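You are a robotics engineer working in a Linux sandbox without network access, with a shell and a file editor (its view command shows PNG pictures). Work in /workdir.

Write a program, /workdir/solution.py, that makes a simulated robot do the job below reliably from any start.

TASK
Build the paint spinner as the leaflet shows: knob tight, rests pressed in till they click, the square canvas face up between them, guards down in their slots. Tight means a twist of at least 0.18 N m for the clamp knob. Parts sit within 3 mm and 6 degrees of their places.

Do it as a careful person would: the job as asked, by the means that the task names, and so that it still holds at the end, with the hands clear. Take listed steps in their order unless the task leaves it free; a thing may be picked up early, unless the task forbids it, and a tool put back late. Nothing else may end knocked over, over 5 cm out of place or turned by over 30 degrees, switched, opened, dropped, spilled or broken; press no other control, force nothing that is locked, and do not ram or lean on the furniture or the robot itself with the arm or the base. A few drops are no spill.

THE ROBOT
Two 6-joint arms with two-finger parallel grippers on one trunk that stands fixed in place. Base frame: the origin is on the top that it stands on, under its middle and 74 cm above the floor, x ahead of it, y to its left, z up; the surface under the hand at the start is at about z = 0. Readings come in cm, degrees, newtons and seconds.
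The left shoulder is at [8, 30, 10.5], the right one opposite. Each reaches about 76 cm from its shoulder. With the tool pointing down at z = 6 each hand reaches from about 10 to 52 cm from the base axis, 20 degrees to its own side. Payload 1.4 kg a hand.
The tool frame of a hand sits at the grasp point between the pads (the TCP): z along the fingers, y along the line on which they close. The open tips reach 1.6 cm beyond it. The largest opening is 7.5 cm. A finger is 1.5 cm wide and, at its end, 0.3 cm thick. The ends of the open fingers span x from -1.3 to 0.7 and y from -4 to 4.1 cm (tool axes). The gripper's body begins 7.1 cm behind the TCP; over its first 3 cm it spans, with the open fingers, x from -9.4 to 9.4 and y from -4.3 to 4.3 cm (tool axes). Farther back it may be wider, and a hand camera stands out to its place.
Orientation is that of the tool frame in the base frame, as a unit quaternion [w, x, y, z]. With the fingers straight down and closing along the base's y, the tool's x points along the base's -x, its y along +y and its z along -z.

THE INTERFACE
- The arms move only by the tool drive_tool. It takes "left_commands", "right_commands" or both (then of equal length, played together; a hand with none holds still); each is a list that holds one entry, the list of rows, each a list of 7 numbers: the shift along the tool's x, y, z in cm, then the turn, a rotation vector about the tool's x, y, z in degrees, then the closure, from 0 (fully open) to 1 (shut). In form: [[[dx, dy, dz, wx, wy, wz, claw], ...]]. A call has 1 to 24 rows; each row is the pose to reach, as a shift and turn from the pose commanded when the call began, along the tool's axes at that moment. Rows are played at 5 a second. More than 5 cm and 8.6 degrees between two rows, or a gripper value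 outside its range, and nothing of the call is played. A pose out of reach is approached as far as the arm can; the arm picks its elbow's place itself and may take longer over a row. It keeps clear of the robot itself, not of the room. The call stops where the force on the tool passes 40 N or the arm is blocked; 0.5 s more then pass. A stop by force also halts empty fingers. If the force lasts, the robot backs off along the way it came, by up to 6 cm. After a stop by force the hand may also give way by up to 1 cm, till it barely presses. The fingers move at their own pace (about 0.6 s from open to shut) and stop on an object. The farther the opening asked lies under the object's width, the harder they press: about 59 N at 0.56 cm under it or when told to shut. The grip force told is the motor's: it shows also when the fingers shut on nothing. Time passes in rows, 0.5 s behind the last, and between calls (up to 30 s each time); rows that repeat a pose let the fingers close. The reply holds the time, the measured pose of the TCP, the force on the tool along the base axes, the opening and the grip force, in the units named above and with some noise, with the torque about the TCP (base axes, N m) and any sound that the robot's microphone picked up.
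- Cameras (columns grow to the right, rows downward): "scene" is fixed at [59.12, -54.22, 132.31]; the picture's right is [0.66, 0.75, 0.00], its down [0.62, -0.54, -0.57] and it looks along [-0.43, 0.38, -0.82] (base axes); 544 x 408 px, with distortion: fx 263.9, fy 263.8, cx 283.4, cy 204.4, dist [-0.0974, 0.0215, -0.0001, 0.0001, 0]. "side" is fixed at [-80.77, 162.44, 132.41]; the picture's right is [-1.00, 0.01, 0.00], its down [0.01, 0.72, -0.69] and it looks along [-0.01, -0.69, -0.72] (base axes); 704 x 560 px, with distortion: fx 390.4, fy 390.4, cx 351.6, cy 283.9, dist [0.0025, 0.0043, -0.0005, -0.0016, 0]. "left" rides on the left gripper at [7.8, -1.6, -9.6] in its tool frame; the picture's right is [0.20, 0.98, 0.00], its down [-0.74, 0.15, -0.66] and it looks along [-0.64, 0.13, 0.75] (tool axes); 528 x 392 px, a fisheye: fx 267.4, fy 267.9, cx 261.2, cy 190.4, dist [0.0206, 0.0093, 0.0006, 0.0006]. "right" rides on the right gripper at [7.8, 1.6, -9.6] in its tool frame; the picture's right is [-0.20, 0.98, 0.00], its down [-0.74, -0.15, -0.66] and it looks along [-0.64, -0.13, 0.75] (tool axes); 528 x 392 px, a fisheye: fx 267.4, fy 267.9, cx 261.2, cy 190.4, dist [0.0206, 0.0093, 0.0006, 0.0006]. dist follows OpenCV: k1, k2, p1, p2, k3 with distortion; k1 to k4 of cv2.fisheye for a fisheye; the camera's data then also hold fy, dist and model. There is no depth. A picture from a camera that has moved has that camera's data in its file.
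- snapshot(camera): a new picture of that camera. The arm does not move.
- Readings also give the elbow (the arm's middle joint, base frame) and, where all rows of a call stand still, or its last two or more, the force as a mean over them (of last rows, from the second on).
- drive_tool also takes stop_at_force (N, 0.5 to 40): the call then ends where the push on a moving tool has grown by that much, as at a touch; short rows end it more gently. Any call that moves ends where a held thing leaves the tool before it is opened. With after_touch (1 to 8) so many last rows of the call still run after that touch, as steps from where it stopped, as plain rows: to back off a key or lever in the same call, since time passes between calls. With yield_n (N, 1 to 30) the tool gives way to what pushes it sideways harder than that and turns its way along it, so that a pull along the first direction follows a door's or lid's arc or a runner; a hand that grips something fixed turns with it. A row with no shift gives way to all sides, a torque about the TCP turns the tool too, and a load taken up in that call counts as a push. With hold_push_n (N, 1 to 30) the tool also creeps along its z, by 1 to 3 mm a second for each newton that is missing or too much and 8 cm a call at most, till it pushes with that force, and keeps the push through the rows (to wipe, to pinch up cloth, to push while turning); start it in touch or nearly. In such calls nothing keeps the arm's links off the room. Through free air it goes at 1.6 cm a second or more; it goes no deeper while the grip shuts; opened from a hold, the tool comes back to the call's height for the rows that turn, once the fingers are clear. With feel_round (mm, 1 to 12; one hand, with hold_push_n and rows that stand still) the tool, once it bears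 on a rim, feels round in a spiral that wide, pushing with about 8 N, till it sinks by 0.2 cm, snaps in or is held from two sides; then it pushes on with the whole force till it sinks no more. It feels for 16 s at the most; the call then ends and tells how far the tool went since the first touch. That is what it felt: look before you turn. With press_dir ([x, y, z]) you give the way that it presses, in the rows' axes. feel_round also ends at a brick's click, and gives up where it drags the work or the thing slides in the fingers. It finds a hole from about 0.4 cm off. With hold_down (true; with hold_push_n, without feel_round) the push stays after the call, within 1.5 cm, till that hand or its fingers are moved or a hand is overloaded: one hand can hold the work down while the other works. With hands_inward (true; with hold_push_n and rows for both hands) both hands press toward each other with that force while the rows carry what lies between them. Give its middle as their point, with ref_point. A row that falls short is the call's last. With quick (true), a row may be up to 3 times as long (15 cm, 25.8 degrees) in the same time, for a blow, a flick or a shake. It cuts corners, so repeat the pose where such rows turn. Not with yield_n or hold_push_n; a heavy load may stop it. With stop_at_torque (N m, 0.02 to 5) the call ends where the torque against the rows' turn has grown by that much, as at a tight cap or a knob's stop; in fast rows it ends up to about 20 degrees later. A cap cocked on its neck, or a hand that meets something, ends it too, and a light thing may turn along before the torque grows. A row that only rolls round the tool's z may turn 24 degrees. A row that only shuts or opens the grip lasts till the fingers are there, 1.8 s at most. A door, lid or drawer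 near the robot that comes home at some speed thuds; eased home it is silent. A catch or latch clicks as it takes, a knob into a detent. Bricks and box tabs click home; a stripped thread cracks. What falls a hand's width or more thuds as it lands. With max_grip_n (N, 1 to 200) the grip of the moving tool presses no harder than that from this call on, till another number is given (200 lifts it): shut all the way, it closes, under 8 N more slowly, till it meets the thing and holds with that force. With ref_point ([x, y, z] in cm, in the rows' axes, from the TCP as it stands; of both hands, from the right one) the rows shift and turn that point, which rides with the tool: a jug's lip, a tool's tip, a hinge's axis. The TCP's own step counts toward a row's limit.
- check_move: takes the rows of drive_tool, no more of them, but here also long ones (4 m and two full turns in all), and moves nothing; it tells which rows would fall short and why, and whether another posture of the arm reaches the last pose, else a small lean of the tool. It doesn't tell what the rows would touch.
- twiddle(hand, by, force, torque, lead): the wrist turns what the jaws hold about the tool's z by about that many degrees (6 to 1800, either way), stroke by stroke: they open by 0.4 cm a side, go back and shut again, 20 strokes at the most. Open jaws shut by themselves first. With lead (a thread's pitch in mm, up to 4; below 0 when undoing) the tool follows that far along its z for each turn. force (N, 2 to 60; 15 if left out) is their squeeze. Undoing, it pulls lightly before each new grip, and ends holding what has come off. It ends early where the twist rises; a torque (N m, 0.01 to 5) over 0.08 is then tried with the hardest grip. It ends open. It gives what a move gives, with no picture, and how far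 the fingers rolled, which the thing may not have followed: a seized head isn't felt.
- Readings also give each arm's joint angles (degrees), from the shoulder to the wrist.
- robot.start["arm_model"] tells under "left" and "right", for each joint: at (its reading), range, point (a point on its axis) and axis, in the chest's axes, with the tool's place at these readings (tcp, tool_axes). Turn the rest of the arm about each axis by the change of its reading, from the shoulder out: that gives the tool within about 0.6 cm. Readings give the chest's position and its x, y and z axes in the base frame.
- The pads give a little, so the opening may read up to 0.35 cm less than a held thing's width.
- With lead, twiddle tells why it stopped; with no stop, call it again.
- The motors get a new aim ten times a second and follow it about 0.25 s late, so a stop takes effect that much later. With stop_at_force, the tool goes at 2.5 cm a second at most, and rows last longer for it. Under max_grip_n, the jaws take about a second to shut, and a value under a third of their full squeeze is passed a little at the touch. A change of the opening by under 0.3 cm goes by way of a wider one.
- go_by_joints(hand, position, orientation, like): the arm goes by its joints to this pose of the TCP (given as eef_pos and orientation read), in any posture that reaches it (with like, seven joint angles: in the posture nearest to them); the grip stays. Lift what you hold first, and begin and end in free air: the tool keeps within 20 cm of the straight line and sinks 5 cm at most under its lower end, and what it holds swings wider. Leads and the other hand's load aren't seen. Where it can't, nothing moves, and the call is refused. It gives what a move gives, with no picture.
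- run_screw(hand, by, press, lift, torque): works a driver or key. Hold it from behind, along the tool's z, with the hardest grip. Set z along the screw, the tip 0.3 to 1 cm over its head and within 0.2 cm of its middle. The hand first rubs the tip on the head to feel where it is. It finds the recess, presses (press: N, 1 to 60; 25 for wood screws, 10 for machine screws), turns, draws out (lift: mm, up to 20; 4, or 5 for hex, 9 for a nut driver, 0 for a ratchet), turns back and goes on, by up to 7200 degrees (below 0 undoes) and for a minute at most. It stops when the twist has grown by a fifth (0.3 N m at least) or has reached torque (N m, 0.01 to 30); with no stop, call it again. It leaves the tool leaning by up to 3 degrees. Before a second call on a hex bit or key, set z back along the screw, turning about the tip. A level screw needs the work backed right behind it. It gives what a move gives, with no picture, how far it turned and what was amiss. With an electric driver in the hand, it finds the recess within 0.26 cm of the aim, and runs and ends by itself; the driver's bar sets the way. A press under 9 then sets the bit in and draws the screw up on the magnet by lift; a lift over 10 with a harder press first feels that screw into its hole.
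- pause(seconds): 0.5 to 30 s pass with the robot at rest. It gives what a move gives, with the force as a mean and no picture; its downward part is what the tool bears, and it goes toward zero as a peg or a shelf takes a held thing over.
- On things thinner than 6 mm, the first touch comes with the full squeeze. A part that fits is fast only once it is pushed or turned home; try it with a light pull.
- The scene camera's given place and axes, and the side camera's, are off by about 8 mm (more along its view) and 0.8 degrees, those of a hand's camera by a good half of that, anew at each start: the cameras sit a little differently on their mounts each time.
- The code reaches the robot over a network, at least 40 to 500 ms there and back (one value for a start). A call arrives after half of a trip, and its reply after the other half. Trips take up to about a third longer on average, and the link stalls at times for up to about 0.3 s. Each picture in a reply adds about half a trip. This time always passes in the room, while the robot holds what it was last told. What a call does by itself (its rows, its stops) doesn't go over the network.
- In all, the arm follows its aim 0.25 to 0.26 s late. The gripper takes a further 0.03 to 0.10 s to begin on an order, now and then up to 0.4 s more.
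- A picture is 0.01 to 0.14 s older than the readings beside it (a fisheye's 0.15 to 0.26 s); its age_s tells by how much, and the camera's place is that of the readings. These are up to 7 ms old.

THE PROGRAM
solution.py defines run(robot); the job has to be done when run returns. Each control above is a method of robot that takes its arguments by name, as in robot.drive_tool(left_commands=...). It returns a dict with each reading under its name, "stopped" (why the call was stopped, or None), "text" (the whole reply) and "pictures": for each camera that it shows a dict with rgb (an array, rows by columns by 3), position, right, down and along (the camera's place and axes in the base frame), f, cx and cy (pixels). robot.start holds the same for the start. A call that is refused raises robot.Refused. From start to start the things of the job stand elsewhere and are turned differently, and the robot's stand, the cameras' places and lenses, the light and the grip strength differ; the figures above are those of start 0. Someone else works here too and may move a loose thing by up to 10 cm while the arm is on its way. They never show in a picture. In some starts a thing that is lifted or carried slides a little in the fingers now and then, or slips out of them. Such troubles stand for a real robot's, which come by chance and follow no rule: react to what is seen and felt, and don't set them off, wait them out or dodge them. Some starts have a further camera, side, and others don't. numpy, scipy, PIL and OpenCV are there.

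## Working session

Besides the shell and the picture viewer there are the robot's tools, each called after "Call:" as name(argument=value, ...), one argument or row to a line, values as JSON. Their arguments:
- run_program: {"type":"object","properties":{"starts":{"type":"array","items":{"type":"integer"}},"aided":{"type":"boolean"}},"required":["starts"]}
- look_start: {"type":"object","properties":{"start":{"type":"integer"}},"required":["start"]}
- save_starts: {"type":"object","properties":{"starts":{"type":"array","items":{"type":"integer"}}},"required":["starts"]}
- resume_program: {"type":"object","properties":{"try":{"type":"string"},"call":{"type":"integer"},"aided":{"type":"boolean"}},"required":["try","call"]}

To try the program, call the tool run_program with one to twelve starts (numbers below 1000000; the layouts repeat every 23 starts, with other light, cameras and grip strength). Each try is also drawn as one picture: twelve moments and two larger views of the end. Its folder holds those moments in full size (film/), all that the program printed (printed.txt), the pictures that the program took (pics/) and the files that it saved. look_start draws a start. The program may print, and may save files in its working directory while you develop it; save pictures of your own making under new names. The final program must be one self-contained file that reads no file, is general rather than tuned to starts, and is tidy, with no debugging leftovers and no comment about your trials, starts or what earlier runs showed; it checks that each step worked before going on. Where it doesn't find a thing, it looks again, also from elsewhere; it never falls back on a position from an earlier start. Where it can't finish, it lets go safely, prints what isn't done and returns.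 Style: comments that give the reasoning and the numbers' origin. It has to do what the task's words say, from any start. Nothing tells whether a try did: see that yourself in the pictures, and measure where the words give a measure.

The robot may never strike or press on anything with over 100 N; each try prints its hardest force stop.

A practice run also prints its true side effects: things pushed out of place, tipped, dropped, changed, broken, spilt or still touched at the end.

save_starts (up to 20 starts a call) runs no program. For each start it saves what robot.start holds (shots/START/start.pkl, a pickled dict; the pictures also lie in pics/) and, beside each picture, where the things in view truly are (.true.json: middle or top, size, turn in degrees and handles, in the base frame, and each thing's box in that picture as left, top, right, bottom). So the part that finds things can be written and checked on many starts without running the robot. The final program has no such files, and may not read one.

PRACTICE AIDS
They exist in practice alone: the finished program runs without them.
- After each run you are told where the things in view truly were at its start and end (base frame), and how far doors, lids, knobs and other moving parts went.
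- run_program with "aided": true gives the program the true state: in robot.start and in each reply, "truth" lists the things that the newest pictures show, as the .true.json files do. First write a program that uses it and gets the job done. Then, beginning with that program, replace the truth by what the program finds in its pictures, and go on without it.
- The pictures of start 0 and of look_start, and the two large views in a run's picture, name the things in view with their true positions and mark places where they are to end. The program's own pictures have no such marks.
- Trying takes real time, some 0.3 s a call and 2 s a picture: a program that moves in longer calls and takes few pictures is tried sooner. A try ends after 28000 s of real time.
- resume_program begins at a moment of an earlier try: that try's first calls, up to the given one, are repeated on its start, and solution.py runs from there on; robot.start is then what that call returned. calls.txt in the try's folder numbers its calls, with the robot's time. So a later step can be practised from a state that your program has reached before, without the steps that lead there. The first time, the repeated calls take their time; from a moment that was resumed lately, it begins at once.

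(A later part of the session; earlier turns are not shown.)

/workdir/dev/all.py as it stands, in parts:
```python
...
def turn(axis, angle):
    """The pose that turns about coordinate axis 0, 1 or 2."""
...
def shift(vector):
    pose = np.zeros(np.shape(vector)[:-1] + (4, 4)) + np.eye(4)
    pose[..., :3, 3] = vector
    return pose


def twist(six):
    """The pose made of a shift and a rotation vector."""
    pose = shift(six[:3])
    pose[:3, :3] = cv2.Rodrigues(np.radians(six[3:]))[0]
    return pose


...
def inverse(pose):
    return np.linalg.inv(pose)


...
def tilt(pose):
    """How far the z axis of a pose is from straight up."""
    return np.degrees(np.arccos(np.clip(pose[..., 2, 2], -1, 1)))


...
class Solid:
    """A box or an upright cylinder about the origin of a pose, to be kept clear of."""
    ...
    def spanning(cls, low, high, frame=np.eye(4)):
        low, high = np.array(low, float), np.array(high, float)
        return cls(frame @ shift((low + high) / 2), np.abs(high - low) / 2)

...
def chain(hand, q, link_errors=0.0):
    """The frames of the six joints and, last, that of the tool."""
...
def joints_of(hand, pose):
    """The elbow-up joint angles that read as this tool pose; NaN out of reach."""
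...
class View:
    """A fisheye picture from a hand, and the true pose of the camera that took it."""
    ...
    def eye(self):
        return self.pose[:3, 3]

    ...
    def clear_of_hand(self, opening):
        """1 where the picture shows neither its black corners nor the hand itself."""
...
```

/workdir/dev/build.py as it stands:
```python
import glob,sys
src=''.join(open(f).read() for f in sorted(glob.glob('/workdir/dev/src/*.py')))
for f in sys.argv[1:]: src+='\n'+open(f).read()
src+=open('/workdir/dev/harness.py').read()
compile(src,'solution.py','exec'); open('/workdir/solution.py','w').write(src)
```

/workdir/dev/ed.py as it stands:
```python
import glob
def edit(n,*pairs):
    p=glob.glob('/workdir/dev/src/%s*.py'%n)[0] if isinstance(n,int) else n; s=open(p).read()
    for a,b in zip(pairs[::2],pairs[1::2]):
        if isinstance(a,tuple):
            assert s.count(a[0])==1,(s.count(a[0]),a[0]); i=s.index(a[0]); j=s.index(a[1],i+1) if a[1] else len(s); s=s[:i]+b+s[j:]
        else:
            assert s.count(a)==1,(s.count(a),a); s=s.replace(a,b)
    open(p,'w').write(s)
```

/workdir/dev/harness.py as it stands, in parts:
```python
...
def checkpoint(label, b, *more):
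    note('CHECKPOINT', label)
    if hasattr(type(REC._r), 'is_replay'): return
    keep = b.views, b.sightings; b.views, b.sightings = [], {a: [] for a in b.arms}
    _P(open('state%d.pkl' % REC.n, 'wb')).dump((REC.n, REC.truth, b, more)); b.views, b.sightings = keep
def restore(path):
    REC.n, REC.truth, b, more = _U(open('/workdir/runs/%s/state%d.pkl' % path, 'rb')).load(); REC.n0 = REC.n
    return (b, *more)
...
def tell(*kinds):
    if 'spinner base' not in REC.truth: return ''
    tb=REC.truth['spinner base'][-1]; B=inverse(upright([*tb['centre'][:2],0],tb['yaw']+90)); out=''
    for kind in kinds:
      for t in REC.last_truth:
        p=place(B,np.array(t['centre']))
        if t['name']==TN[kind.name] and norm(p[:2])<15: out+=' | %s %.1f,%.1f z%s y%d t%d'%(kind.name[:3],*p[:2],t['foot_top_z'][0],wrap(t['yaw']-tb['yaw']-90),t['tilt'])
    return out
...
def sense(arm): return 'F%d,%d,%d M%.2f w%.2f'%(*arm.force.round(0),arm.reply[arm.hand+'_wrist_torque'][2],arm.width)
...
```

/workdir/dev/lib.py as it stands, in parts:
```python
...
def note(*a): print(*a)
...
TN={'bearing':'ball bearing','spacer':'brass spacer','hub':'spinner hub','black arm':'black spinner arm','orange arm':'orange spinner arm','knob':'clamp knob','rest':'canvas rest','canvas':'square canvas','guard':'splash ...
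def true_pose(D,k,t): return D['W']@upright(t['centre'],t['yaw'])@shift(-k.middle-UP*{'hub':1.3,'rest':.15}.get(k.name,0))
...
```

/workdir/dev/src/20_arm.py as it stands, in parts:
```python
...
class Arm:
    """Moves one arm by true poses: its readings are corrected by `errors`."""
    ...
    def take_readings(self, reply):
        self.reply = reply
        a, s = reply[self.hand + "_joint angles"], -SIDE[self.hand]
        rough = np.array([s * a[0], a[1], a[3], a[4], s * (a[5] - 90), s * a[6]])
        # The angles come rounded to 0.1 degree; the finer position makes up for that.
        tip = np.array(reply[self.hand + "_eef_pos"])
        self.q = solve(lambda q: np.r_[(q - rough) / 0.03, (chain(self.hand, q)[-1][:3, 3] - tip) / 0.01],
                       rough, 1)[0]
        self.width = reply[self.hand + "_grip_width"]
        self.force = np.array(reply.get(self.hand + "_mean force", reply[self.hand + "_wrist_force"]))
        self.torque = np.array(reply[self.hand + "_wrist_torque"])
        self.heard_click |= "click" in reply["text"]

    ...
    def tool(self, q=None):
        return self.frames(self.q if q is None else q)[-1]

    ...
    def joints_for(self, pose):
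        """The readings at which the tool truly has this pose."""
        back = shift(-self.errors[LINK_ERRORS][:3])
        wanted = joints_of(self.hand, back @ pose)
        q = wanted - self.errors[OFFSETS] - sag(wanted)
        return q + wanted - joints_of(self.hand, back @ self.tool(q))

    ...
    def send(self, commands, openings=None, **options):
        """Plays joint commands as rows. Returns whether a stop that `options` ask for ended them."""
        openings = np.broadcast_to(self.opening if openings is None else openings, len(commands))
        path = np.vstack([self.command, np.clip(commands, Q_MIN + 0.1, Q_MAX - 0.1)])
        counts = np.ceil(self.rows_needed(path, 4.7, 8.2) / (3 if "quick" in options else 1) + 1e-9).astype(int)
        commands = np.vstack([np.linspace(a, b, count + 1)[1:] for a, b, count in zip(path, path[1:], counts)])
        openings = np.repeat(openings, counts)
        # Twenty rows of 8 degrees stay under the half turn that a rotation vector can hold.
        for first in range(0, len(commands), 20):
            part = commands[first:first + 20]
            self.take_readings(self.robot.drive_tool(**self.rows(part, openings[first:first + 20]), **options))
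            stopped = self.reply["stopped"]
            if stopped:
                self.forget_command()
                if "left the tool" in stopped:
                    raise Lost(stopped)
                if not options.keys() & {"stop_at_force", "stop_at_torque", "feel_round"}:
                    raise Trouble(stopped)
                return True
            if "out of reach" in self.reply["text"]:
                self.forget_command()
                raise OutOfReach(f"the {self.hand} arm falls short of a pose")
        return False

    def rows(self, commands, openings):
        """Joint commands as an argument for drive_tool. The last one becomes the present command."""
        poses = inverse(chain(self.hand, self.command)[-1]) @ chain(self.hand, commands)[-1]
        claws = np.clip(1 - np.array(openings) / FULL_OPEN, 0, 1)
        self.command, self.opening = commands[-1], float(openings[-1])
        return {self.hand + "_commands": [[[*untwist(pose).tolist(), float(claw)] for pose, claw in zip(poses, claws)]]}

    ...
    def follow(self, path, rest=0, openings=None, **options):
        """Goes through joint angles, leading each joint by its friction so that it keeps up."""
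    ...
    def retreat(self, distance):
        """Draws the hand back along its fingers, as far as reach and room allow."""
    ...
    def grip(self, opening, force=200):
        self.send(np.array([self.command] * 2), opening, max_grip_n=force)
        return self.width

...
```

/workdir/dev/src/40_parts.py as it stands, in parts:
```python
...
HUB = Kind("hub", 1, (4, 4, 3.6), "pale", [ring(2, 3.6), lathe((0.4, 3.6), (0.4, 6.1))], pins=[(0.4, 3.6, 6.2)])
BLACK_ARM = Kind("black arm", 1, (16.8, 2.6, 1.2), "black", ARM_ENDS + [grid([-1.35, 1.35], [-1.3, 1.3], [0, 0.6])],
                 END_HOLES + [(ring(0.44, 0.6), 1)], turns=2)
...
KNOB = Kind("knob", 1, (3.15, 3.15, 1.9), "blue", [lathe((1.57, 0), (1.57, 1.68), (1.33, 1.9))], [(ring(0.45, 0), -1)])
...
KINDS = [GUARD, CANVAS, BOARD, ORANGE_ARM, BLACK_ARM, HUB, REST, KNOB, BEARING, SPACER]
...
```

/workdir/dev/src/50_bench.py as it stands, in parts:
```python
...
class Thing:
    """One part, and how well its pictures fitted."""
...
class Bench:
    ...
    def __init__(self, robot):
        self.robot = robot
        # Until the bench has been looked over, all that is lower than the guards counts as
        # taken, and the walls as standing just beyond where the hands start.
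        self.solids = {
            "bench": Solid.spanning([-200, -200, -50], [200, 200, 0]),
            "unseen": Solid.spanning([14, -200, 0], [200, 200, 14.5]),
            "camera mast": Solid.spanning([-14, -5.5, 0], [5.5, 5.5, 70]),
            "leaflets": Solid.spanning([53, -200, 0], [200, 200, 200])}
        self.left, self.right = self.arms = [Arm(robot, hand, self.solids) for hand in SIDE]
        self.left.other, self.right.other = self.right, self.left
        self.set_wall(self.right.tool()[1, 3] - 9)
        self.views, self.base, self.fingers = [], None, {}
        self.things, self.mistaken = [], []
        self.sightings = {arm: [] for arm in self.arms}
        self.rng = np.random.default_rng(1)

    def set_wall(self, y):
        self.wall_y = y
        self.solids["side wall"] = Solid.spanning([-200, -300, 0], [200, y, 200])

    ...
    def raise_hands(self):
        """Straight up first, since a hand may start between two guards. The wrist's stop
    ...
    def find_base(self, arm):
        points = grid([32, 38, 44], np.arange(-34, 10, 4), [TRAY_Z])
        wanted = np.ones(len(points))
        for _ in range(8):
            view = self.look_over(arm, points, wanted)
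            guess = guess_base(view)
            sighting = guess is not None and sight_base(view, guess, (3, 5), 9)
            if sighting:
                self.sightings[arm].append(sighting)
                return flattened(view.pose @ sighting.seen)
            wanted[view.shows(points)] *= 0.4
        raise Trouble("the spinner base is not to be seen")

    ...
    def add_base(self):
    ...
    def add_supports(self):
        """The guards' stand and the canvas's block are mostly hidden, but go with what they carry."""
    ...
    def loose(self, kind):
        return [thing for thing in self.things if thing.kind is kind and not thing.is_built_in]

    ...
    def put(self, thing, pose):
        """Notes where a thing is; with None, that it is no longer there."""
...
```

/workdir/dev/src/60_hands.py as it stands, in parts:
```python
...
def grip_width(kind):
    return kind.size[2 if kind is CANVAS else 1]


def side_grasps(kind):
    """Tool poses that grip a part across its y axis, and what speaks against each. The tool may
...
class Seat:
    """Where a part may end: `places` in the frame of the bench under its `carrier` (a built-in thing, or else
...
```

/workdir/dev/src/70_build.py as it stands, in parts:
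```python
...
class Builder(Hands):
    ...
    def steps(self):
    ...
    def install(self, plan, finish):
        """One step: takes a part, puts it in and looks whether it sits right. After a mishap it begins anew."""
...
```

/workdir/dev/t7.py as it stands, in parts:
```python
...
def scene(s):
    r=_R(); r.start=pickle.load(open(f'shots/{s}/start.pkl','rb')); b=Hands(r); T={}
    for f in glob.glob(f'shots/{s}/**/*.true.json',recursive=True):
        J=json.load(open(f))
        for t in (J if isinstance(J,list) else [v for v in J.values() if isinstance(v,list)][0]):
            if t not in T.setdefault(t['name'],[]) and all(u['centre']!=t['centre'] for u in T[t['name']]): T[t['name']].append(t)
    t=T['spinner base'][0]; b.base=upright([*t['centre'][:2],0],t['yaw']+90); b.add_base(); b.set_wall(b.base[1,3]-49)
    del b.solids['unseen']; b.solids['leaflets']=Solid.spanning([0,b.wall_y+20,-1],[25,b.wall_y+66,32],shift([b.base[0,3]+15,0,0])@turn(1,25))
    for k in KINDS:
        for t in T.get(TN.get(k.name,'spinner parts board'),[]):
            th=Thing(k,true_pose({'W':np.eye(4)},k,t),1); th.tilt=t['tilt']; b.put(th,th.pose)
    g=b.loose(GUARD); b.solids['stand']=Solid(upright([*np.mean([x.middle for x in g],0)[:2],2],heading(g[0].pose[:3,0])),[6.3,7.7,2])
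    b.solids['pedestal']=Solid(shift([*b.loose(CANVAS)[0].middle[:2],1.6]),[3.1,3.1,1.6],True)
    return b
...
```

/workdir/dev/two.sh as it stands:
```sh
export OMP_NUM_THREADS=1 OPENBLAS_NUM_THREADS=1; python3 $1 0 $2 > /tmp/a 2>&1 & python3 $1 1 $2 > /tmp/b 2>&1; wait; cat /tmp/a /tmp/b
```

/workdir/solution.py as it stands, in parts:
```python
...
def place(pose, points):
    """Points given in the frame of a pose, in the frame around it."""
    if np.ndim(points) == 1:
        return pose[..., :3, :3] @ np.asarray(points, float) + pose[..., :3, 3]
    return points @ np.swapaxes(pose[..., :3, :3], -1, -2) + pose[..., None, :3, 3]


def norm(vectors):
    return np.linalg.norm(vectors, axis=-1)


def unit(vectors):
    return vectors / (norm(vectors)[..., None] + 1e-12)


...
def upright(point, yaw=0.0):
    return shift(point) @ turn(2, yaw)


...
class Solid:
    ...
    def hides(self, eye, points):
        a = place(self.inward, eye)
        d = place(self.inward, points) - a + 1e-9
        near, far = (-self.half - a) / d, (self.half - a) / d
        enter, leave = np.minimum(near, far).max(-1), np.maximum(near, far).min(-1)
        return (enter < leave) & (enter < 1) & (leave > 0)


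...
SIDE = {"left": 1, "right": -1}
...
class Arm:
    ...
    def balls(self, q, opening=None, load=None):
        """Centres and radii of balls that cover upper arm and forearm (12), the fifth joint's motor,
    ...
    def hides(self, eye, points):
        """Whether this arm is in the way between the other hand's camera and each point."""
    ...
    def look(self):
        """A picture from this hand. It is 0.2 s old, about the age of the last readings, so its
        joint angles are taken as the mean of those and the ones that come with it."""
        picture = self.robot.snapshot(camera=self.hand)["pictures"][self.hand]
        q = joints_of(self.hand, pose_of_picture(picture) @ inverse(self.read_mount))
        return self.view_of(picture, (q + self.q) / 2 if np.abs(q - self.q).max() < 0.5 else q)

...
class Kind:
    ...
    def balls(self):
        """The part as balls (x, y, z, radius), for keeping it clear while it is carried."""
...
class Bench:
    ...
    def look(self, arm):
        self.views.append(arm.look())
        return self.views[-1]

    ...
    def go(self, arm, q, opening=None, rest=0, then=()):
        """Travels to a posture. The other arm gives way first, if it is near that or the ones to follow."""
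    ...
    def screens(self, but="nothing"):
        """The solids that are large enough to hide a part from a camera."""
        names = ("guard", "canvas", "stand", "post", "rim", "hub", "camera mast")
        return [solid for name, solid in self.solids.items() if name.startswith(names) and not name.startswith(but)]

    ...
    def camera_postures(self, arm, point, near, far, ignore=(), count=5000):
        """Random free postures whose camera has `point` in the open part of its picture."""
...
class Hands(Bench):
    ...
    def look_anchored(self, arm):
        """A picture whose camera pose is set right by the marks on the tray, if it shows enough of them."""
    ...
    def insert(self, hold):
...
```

```bash
cd /workdir && cat dev/lib.py dev/rp.py dev/replay.py; cat > /tmp/e.py <<'EOF'
import sys; sys.path.insert(0,'/workdir/dev')
from ed import edit
edit(50,('    def inspect(self, thing):','        start = upright(thing.middle * [1, 1, 0]'),'''    def look_closely(self, thing, count):
        """Close pictures of a thing from unlike sides. From straight above, the ceiling light would glare on it."""
        kind, views = thing.kind, []
        arm = min(self.arms, key=lambda arm: norm(thing.middle - arm.foot) + 15 * SIDE[arm.hand])
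        q, eyes = self.camera_postures(arm, thing.middle, 13 + kind.size[0] / 2, 30, ["other arm"])
        corners = place(thing.pose, kind.balls()[:, :3])
        cost = norm(eyes - thing.middle) / 5 + np.abs(unit(eyes - thing.middle)[:, 2] - 0.75) * 6
        cost += [10 * np.any([solid.hides(eye, corners) for solid in self.screens(kind.name)], 0).mean() for eye in eyes]
        for _ in range(count if len(q) else 0):
            best = (cost + np.abs(q - arm.q).max(1) / 150).argmin()
            cost += 3 * (unit(eyes - thing.middle) @ unit(eyes[best] - thing.middle)).clip(0) ** 2
            self.go(arm, q[best], 0.5, 3)
            views.append(self.look(arm))
        return views

    def inspect(self, thing):
        """Three close pictures settle what a thing is and how it lies."""
        kind, views = thing.kind, self.look_closely(thing, 3)
''')
edit(60,'''    def look_anchored(self, arm):
        """A picture whose camera pose is set right by the marks on the tray, if it shows enough of them."""
        view = arm.look()
''','''    def look_at_base(self, arm):
        """A picture from this hand and one from the other."""
        return [self.anchored(each.look()) for each in (arm, arm.other)]

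    def anchored(self, view):
        """Sets a picture's camera pose right by the marks on the tray, if it shows enough of them."""
''',"note('anchor', arm.hand,","note('anchor', view.arm.hand,",
"views = [self.look_anchored(arm) for arm in (hold.arm, hold.arm.other)]","views = self.look_at_base(hold.arm)")
edit(70,"views = [self.look_anchored(arm) for arm in (hold.arm, hold.arm.other)]","views = self.look_at_base(hold.arm)",
"[self.look_anchored(each) for each in self.arms]","self.look_at_base(arm)")
EOF
python3 /tmp/e.py; python3 dev/build.py; python3 -m pyflakes solution.py 2>&1 | head
```

```text
import glob,pickle,sys,time
exec(compile(''.join(open(f).read() for f in sorted(glob.glob('/workdir/dev/src/*.py'))),'/workdir/dev/all.py','exec'))
open('/workdir/dev/all.py','w').write(''.join(open(f).read() for f in sorted(glob.glob('/workdir/dev/src/*.py'))))
np.set_printoptions(precision=2,suppress=True,linewidth=170)
def note(*a): print(*a)
class _R: pass
def load_views(path):
    D=pickle.load(open(path+'/views.pkl','rb')); st=pickle.load(open('/workdir/shots/3/start.pkl','rb')); r=_R(); r.start=st
    arms={h:Arm(r,h,{}) for h in SIDE}; V=[]
    for d in D['views']:
        a=arms[d['hand']]; a.errors=d['errors']; a.width=d['width']
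        v=View(dict(st['pictures'][d['hand']],rgb=cv2.imdecode(d['rgb'],1)),a,d['q']); v.tag=d['tag']; V.append(v)
    for a in arms.values(): a.colour_cast=measure_colour_cast([v for v in V if v.arm is a][:8],D['base'])
    D['V']=V; del D['views']; return D
def mosaic(ims,n,path='/workdir/dev/a.png'):
    h=max(i.shape[0] for i in ims); w=max(i.shape[1] for i in ims); R=(len(ims)+n-1)//n
    M=np.zeros((R*h,n*w,3),np.uint8)
    for k,i in enumerate(ims): M[k//n*h:k//n*h+i.shape[0],k%n*w:k%n*w+i.shape[1]]=i if i.ndim==3 else i[...,None]
    cv2.imwrite(path,M[...,::-1])
def crop(v,p,half,size,img=None):
    c=v.pixels(np.array(p,float)) if len(p)==3 else np.array(p,float); s=size/(2*half)
    M=np.array([[s,0,size/2-s*c[0]],[0,s,size/2-s*c[1]]]); return cv2.warpAffine(v.rgb if img is None else img,M,(size,size),flags=cv2.INTER_CUBIC),M
def rect(v,p,half,size):
    "upright perspective crop centred on p; half in cm"
    d=unit(p-v.eye); r=unit(np.cross(d,UP)); dn=np.cross(d,r); a=np.linspace(-half,half,size)
    P=p+a[None,:,None]*r+a[:,None,None]*dn; px=v.pixels(P).astype(np.float32)
    def to(X):
        X=np.asarray(X,float)-v.eye; X=X*(norm(p-v.eye)/(X@d))[...,None]; return np.stack([X@r,X@dn],-1)/half*(size-1)/2+(size-1)/2
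    return cv2.remap(v.rgb,px[...,0],px[...,1],cv2.INTER_CUBIC),to
SURVEYS=['runs/007_start0','runs/007_start3']+sorted(glob.glob('runs/008_*'))
TN={'bearing':'ball bearing','spacer':'brass spacer','hub':'spinner hub','black arm':'black spinner arm','orange arm':'orange spinner arm','knob':'clamp knob','rest':'canvas rest','canvas':'square canvas','guard':'splash guard'}
def true_pose(D,k,t): return D['W']@upright(t['centre'],t['yaw'])@shift(-k.middle-UP*{'hub':1.3,'rest':.15}.get(k.name,0))
def draw(k,P,v,half=None,size=200,reach=2.5):
    im,to=rect(v,place(P,k.pieces[0].mean(0)*[0,0,1]),half or k.size.max()*.55+1.2,size); tr=trace(k,P,v,reach)
    if tr:
        for p,m in zip(to(place(P,tr[0])),tr[3]): cv2.circle(im,tuple((p*8).round().astype(int)),5,(int(255*(1-m)),int(255*m),255*int(m<.5)),-1,cv2.LINE_AA,3)
    return im
def wire(im,to,S,col=(0,255,0)):
    if S.is_round: E=[(a,b) for z in (-1,1) for R in [ring(S.half[0],z*S.half[2])] for a,b in zip(R,np.roll(R,1,0))]
    else:
        C=grid([-1,1],[-1,1],[-1,1]); E=[(a*S.half,b*S.half) for a in C for b in C if (b-a).sum()==2 and np.abs(b-a).sum()==2]
    for a,b in E:
        p=to(place(S.pose,np.linspace(a,b,8))); cv2.polylines(im,[np.clip(p*8,-1e5,1e5).round().astype(np.int32)],False,col,1,cv2.LINE_AA,3)
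def bench_of(D):
    r=_R(); r.start=pickle.load(open('/workdir/shots/3/start.pkl','rb')); b=Bench(r); b.base=D['base']
    for a in b.arms:
        o=[v.arm for v in D['V'] if v.arm.hand==a.hand][0]; a.errors=o.errors; a.colour_cast=o.colour_cast
    b.add_base(); return b
def against_truth(b,W,truth):
    out=[]
    for t in b.things:
        k=t.kind; d=[(place(t.pose,k.middle+UP*{'hub':1.3,'rest':.15}.get(k.name,0))-place(W,np.array(u['centre'])),u['tilt']) for u in truth.get(TN.get(k.name,'spinner parts board'),[])]
        d=min(d,key=lambda x:norm(x[0])) if d else (np.ones(3)*9,0)
        if k is not BOARD and (5>norm(d[0])>.65 or norm(d[0])>7 or abs(d[0][2])>.3 or abs(d[1]-tilt(t.pose))>4 or not t.is_sure): out.append('%s %.2f %s tilt %d/%d'%(k.name,t.score,d[0].round(1),tilt(t.pose),d[1]))
    return '; '.join(out+['NO '+k.name for k in KINDS if sum(t.kind is k for t in b.things)<k.count])
def why(b,arm,tools,opening,ignore=()):
    import collections
    q=arm.joints_for(tools.reshape(-1,4,4)); ok=room_in_joints(q)>2; C=collections.Counter(joints=int((~ok).sum())); best=(-99,)
    for i in np.flatnonzero(ok):
        c,r=arm.balls(q[i],opening,NO_LOAD); tot=float(arm.clearance(q[i],opening,NO_LOAD,('clutter','other arm',*ignore)))
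        g={n:(s.distance(c)-r) for n,s in b.solids.items() if not n.startswith(('clutter',*ignore))}; n=min(g,key=lambda n:g[n].min())
        key='ok' if tot>.05 else 'wrist' if tot==-99 else 'own' if tot<g[n].min()-1e-6 else n[:8]+':%.1f'%r[g[n].argmin()]
        C[key]+=1
        if tot>best[0]: best=(round(tot,2),key,n,int(i),q[i].round())
    return C.most_common(7),best
def closeups(kinds=None,pat='*'):
    r=_R(); r.start=pickle.load(open('/workdir/shots/3/start.pkl','rb'))
    for f in sorted(glob.glob('/workdir/dev/data/%s.pkl'%pat)):
        for c in pickle.load(open(f,'rb')):
            if kinds and c['kind'] not in kinds: continue
            c['run']=f[18:-4]; c['k']=k=[k for k in KINDS if k.name==c['kind']][0]; c['V']=[]
            for d in c['views']:
                a=Arm(r,d['hand'],{}); a.errors,a.colour_cast,a.width,a.q=d['errors'],d['cast'],d['width'],d['q']
                v=View(dict(d['pic'],rgb=cv2.imdecode(d['pic']['rgb'],1)),a,d['q']); v.pose,v.doubt=d['pose'],d['doubt']; c['V'].append(v)
            c['true']=true_pose(c,k,c['t']) if c['t'] else None
            yield c
# replay with hooks: FITS = every fit_part call (call no, kind, start, views, result), VIEWS by call no
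import sys; sys.path.insert(0,'/workdir/dev')
exec(open('/workdir/dev/lib.py').read())
from replay import replay,End
import io
def rp(run,upto=None,quiet=True):
    path='/workdir/runs/'+run; FITS=[]; VIEWS={}
    upto=upto or len(pickle.load(open(path+'/log.pkl','rb')))-2
    def patch(G):
        if quiet: G['_NOTES']=io.StringIO()
        fp=G['fit_part']; lk=G['Arm'].look
        def f(kind,pose,views,*a):
            r=fp(kind,pose,views,*a); FITS.append((G['REC'].n,kind,pose,views,a,r)); return r
        def l(s):
            v=lk(s); VIEWS[G['REC'].n]=v; v.truth=G['REC'].last_truth; v.n=G['REC'].n; return v
        G['fit_part']=f; G['Arm'].look=l
    G,b=replay(path,patch=patch,upto=upto)
    return G,b,FITS,VIEWS
import pickle,cv2,sys,numpy as np
class End(BaseException): pass
class Refused(Exception): pass
def dec(r):
    r=dict(r); r['pictures']={h:dict(p,rgb=cv2.imdecode(p['rgb'],1)) for h,p in r.get('pictures',{}).items()}; return r
class Replay:
    is_replay=True; Refused=Refused
    def __init__(s,path,upto=10**9):
        s.log=pickle.load(open(path+'/log.pkl','rb')); s.start=dec(s.log[0][2]); s.i=0; s.upto=upto
    def __getattr__(s,n):
        def f(**k):
            s.i+=1
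            if s.i>=len(s.log) or s.i>s.upto: raise End('end of log')
            m,kk,r=s.log[s.i]
            if m!=n: raise End(f'diverged at {s.i}: {m} logged, {n} asked')
            if 'refused' in r: raise Refused(r['refused'])
            return dec(r)
        return f
def replay(path,src=None,upto=10**9,patch=None):
    G={'__name__':'sol'}; f=src or path+'/solution.py'; exec(compile(open(f).read(),f,'exec'),G)
    if patch: patch(G)
    B=[]; init=G['Bench'].__init__
    def ini(s,*a): B.append(s); init(s,*a)
    G['Bench'].__init__=ini
    try: G['run'](Replay(path,upto))
    except End as e: print(e)
    return G,(B or [None])[0]
if __name__=='__main__': replay(*sys.argv[1:])
python3.13: No module named pyflakes
```

```bash
cd /workdir && cat > dev/t11.py <<'EOF'
# whole job on a kinematic stand-in from true layouts: tests planning only. usage: t11.py part(0/1) [list]
import sys,json; sys.path.insert(0,'dev')
import lib
from lib import *
class Fake:
    Refused=ZeroDivisionError
    def __init__(s,n):
        s.start=pickle.load(open(f'shots/{n}/start.pkl','rb')); s.r={k:v for k,v in s.start.items() if k!='pictures'}; s.r['text']='click'
        s.T={h:chain(h,Arm(s,h,{}).q)[-1] for h in SIDE}; s.minw={h:0 for h in SIDE}; s.strokes=0; s.calls=0
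    def drive_tool(s,**k):
        s.r['stopped']=None; s.calls+=1
        for h in SIDE:
            if h+'_commands' in k:
                r=np.array(k[h+'_commands'][0][-1]); s.T[h]=s.T[h]@twist(r[:6]); q=joints_of(h,s.T[h]); g=-SIDE[h]
                s.r.update({h+'_joint angles':[g*q[0],q[1],0,q[2],q[3],90+g*q[4],g*q[5]],h+'_eef_pos':s.T[h][:3,3],h+'_grip_width':max(s.minw[h],7.5*(1-r[6]))}); s.r['time']+=len(k[h+'_commands'][0])/5+.8
                s.r[h+'_wrist_torque']=[0,0,.5*(s.strokes>3)]
        if 'stop_at_torque' in k:
            s.strokes+=1
            if s.strokes>3: s.r['stopped']='torque'
        return dict(s.r)
class B(Builder):
    def sight_loose(s,h,r): s.robot.minw[h.arm.hand]=grip_width(h.kind)-.1; s.robot.r['time']+=.5
    def look_at_base(s,a): s.robot.r['time']+=1.5; return []
    def sight_held(s,*a): pass
    def sight_cross(s,*a): pass
    def refit(s,*a): return 1
    def look_again(s,*a): pass
    def find(s,k):
        return min(s.loose(k),key=lambda t:tilt(t.pose))
    def grip_cross(s,arm,*a): s.robot.minw[arm.hand]=2.7; super().grip_cross(arm,*a)
    def free_helper(s):
        super().free_helper(); s.robot.minw={h:0 for h in SIDE}
    def feel(s,h): return True
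def scene(s):
    r=Fake(s); b=B(r); T={}
    for f in glob.glob(f'shots/{s}/**/*.true.json',recursive=True):
        J=json.load(open(f))
        for t in (J if isinstance(J,list) else [v for v in J.values() if isinstance(v,list)][0]):
            if t not in T.setdefault(t['name'],[]) and all(u['centre']!=t['centre'] for u in T[t['name']]): T[t['name']].append(t)
    t=T['spinner base'][0]; b.base=upright([*t['centre'][:2],0],t['yaw']+90); b.add_base(); b.set_wall(min(b.wall_y,b.base[1,3]-49))
    b.raise_hands()
    del b.solids['unseen']; b.solids['leaflets']=Solid.spanning([0,b.wall_y+20,-1],[25,b.wall_y+66,32],shift([b.base[0,3]+15,0,0])@turn(1,25))
    b.solids["clutter"] = Solid.spanning([-200, -200, -50], [200, 200, 2.2])
    for k in KINDS:
        for t in T.get(TN.get(k.name,'spinner parts board'),[]):
            th=Thing(k,true_pose({'W':np.eye(4)},k,t),1); th.tilt=t['tilt']; b.put(th,th.pose)
    b.add_supports(); b.narrow_view={}
    for arm in b.arms:
        b.narrow_view[arm] = View(r.start["pictures"][arm.hand], arm, arm.q); b.narrow_view[arm].clear = b.narrow_view[arm].clear_of_hand(0.5)
    return b
OUT=[]
def nt(*a):
    if a[0]=='==': OUT.append('%s%.0f'%(a[2][0],a[3]))
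    elif a[0]=='TROUBLE': OUT.append('!'+a[1][9:-2])
    elif a[0]=='steady': OUT.append('(%.0f,%d)'%a[1:3])
lib.note=nt; lib.rel=lib.tell=lib.sense=lambda *a:''
if __name__=='__main__':
  S=eval(sys.argv[2]) if len(sys.argv)>2 else range(23)
  for s in list(S)[int(sys.argv[1])::2]:
    b=scene(s); OUT.clear(); T0=time.time()
    for name,plan,fin in b.steps():
        OUT.append(name.split()[-1 if 'bear' in name else 0][:3].upper()); t0=time.time()
        try: b.install(plan,fin)
        except Exception as e:
            import traceback; OUT.append('FAILED '+(repr(e) if isinstance(e,Trouble) else traceback.format_exc()[-700:])); break
        if time.time()-t0>15: OUT.append('[%ds]'%(time.time()-t0))
    print(s,*OUT,'| cpu',round(time.time()-T0),'sim',round(b.robot.r['time']),flush=True)
EOF
timeout 550 sh dev/two.sh dev/t11.py '[7,10]'
```

```text
7 BEA r0 SPA r0 BEA FAILED Traceback (most recent call last):
  File "/workdir/dev/t11.py", line 63, in <module>
    try: b.install(plan,fin)
         ~~~~~~~~~^^^^^^^^^^
  File "/workdir/dev/all.py", line 1874, in install
    hold = plan()
  File "/workdir/dev/all.py", line 1951, in plan_round
    return self.plan_way(self.find(kind), Seat(self, None, shift(z * UP) @ symmetries(kind), top - z))
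                         ~~~~~~~~~^^^^^^
  File "/workdir/dev/t11.py", line 29, in find
    return min(s.loose(k),key=lambda t:tilt(t.pose))
ValueError: min() iterable argument is empty
 | cpu 3 sim 129
10 BEA r0 SPA r0 BEA r0 HUB r0 BLA r1 ORA r1 KNO r0 RES (-5,0) r4 RES (-4,0) r1 RES (-3,-105) r7 RES FAILED Traceback (most recent call last):
  File "/workdir/dev/t11.py", line 63, in <module>
    try: b.install(plan,fin)
         ~~~~~~~~~^^^^^^^^^^
  File "/workdir/dev/all.py", line 1874, in install
    hold = plan()
  File "/workdir/dev/all.py", line 2119, in plan_rest
    rest, options = self.find(REST), []
                    ~~~~~~~~~^^^^^^
  File "/workdir/dev/t11.py", line 29, in find
    return min(s.loose(k),key=lambda t:tilt(t.pose))
ValueError: min() iterable argument is empty
 | cpu 34 sim 802
```

```bash
cd /workdir && python3 - <<'EOF'
import sys; sys.path.insert(0,'dev')
from ed import edit
edit('dev/t11.py',"        return min(s.loose(k),key=lambda t:tilt(t.pose))","""        if not s.loose(k): t=Thing(k,s.first[k],1); s.put(t,t.pose)
        t=min(s.loose(k),key=lambda t:tilt(t.pose)); s.first[k]=t.pose; return t""","class B(Builder):","class B(Builder):\n    first={}")
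EOF
cat > dev/x/e12.py <<'EOF'
def run(robot):
    Arm.heard_click=Arm.is_busy=Arm.is_adrift=False; Thing.bad_grasps=[]; Seat.is_final=True
    b,h=restore(('017_start7',354)); arm=h.arm; b.sightings={a:[] for a in b.arms}; b.__class__=Builder
    axis=shift(arm.tool()[:3,3]*0+place(arm.tool()@inverse(side_grasps(KNOB)[0][15]),np.zeros(3))); T=arm.tool()
    arm.follow(arm.joints_for(axis@turn(2,-np.arange(4,33,4))@inverse(axis)@T),2); note('more',sense(arm),tell(KNOB,BLACK_ARM,HUB))
    arm.follow([arm.q],1); arm.is_adrift=True; arm.grip(4.4); arm.retreat(3); arm.other.is_busy=True; b.free_helper()
    h.thing.is_built_in=True; b.put(h.thing,b.base@shift([-.1,0,7.65]))
    b.sight_cross(b.look_at_base(arm),b.arms)
    for name,plan,fin in b.steps()[7:]:
        b.install(plan,fin); checkpoint('done '+name,b)
EOF
python3 dev/build.py dev/x/e12.py; timeout 300 python3 dev/fake.py 017_start7 2>&1 | cut -c1-170 | grep -v "text:" | tail -40; timeout 250 sh dev/two.sh dev/t11.py '[7,10]'
```

```text
    b.install(plan,fin); checkpoint('done '+name,b)
    ~~~~~~~~~^^^^^^^^^^
  File "solution.py", line 1874, in install
    hold = plan()
  File "solution.py", line 2135, in plan_rest
    self.grip_cross(helper, lambda: self.steadying(number ^ 1).reshape(-1, 4, 4)[grasp], 50)
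    ~~~~~~~~~~~~~~~^^^^^^^^^^^^^^^^^^^^^^^^^^^^^^^^^^^^^^^^^^^^^^^^^^^^^^^^^^^^^^^^^^^^^^^^^
  File "solution.py", line 2093, in grip_cross
    self.go(arm, arm.joints_for(tool() @ shift(-3 * UP)), 4.8, 3, [arm.joints_for(tool())])
    ~~~~~~~^^^^^^^^^^^^^^^^^^^^^^^^^^^^^^^^^^^^^^^^^^^^^^^^^^^^^^^^^^^^^^^^^^^^^^^^^^^^^^^^
  File "solution.py", line 1144, in go
    arm.travel(q, opening, rest, way)
    ~~~~~~~~~~^^^^^^^^^^^^^^^^^^^^^^^
  File "solution.py", line 486, in travel
    self.follow(rows, rest, opening)
    ~~~~~~~~~~~^^^^^^^^^^^^^^^^^^^^^
  File "solution.py", line 464, in follow
    return self.send(np.array(commands + commands[-1:] * rest), openings, **options)
           ~~~~~~~~~^^^^^^^^^^^^^^^^^^^^^^^^^^^^^^^^^^^^^^^^^^^^^^^^^^^^^^^^^^^^^^^^
  File "solution.py", line 418, in send
    self.take_readings(self.robot.drive_tool(**self.rows(part, openings[first:first + 20]), **options))
    ~~~~~~~~~~~~~~~~~~^^^^^^^^^^^^^^^^^^^^^^^^^^^^^^^^^^^^^^^^^^^^^^^^^^^^^^^^^^^^^^^^^^^^^^^^^^^^^^^^^
  File "solution.py", line 280, in take_readings
    self.q = solve(lambda q: np.r_[(q - rough) / 0.03, (chain(self.hand, q)[-1][:3, 3] - tip) / 0.01],
             ~~~~~^^^^^^^^^^^^^^^^^^^^^^^^^^^^^^^^^^^^^^^^^^^^^^^^^^^^^^^^^^^^^^^^^^^^^^^^^^^^^^^^^^^^
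                   rough, 1)[0]
                   ^^^^^^^^^
  File "solution.py", line 123, in solve
    step = np.linalg.lstsq(jac, -r, rcond=None)[0]
           ~~~~~~~~~~~~~~~^^^^^^^^^^^^^^^^^^^^^
    x, resids, rank, s = _umath_linalg.lstsq(a, b, rcond,
                         ~~~~~~~~~~~~~~~~~~~^^^^^^^^^^^^^
                                             signature=signature)
                                             ^^^^^^^^^^^^^^^^^^^^
    raise LinAlgError("SVD did not converge in Linear Least Squares")
numpy.linalg.LinAlgError: SVD did not converge in Linear Least Squares
 ** On entry to DLASCL parameter number  4 had an illegal value
 ** On entry to DLASCL parameter number  4 had an illegal value
7 BEA r0 SPA r0 BEA r0 HUB r0 BLA r0 ORA r0 KNO r0 RES (-4,0) r0 RES (-3,60) r0 RES (-3,90) r0 RES (-3,90) r0 CAN r4 GUA l4 GUA r1 GUA l1 GUA l1 | cpu 56 sim 1317
10 BEA r0 SPA r0 BEA r0 HUB r0 BLA r1 ORA r1 KNO r0 RES (-5,0) r4 RES (-4,0) r1 RES (-3,-105) r7 RES (-3,-90) r7 CAN r3 [17s] GUA l3 GUA l2 GUA l0 GUA l0 | cpu 70 sim 1274
```

```bash
cd /workdir && (nohup sh dev/two.sh dev/t11.py 'range(23)' > /tmp/t11.out 2>&1 &)
```

```text
(no output)
```

Call:
resume_program(
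  try="017_start7",
  call=354,
  aided=true,
)

```text
start 7: the program ran to its end; ended at 1593 s after 373 calls; force stops 0; side effects: none; picture: runs/021_start7/film.png
truly, at the start (base frame, cm): spinner base middle [39.6, -20.1, 3.8], turned -87.0 degrees; ball bearing middle [20.0, -15.6, 0.4], turned 5.0 degrees; brass spacer middle [28.2, -41.2, 1.9], turned -172.0 degrees; spinner hub middle [12.5, -42.0, 3.1], turned 99.0 degrees; black spinner arm middle [22.2, 7.3, 0.6], turned 62.0 degrees; orange spinner arm middle [10.9, -12.7, 0.6], turned -118.0 degrees; square canvas middle [45.4, -48.7, 4.2], turned -103.0 degrees; splash guard middle [44.3, 14.6, 7.5], turned 1.0 degrees; splash guard middle [44.4, 10.6, 7.5], turned 1.0 degrees; splash guard middle [44.5, 6.6, 7.5], turned 1.0 degrees; splash guard middle [44.5, 2.6, 7.5], turned 1.0 degrees; clamp knob middle [33.6, -53.8, 2.2], turned 79.0 degrees; canvas rest middle [22.7, -45.8, 2.2], turned 79.0 degrees; canvas rest middle [21.6, -51.5, 2.2], turned 79.0 degrees; canvas rest middle [27.3, -52.6, 2.2], turned 79.0 degrees; short divider middle [41.5, 28.8, 0.5], turned -90.0 degrees
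truly, at the end (base frame, cm): spinner base middle [39.9, -20.6, 3.8], turned -88.0 degrees; spinner hub middle [39.9, -20.6, 6.0], turned 82.0 degrees; black spinner arm middle [39.9, -20.7, 7.1], turned -73.0 degrees; orange spinner arm middle [39.9, -20.7, 7.1], turned -163.0 degrees; square canvas middle [45.4, -48.7, 4.2], turned -103.0 degrees; splash guard middle [44.3, 14.6, 7.5], turned 1.0 degrees; splash guard middle [44.4, 10.6, 7.5], turned 1.0 degrees; splash guard middle [44.5, 6.6, 7.5], turned 1.0 degrees; splash guard middle [44.5, 2.6, 7.5], turned 1.0 degrees; clamp knob middle [39.9, -20.6, 8.6], turned 66.0 degrees; canvas rest middle [22.8, -45.9, 2.2], turned 82.0 degrees; canvas rest middle [28.5, -46.9, 2.2], turned 77.0 degrees; canvas rest middle [21.7, -51.5, 2.2], turned 79.0 degrees; canvas rest middle [27.5, -53.4, 3.1], turned 78.0 degrees; spinner parts board middle [28.9, -46.7, 0.6], turned -101.0 degrees; canvas block middle [45.4, -48.7, 2.4], turned 77.0 degrees
<run_path>.Trouble: the fingers shut to 0.0 cm on the cross
```

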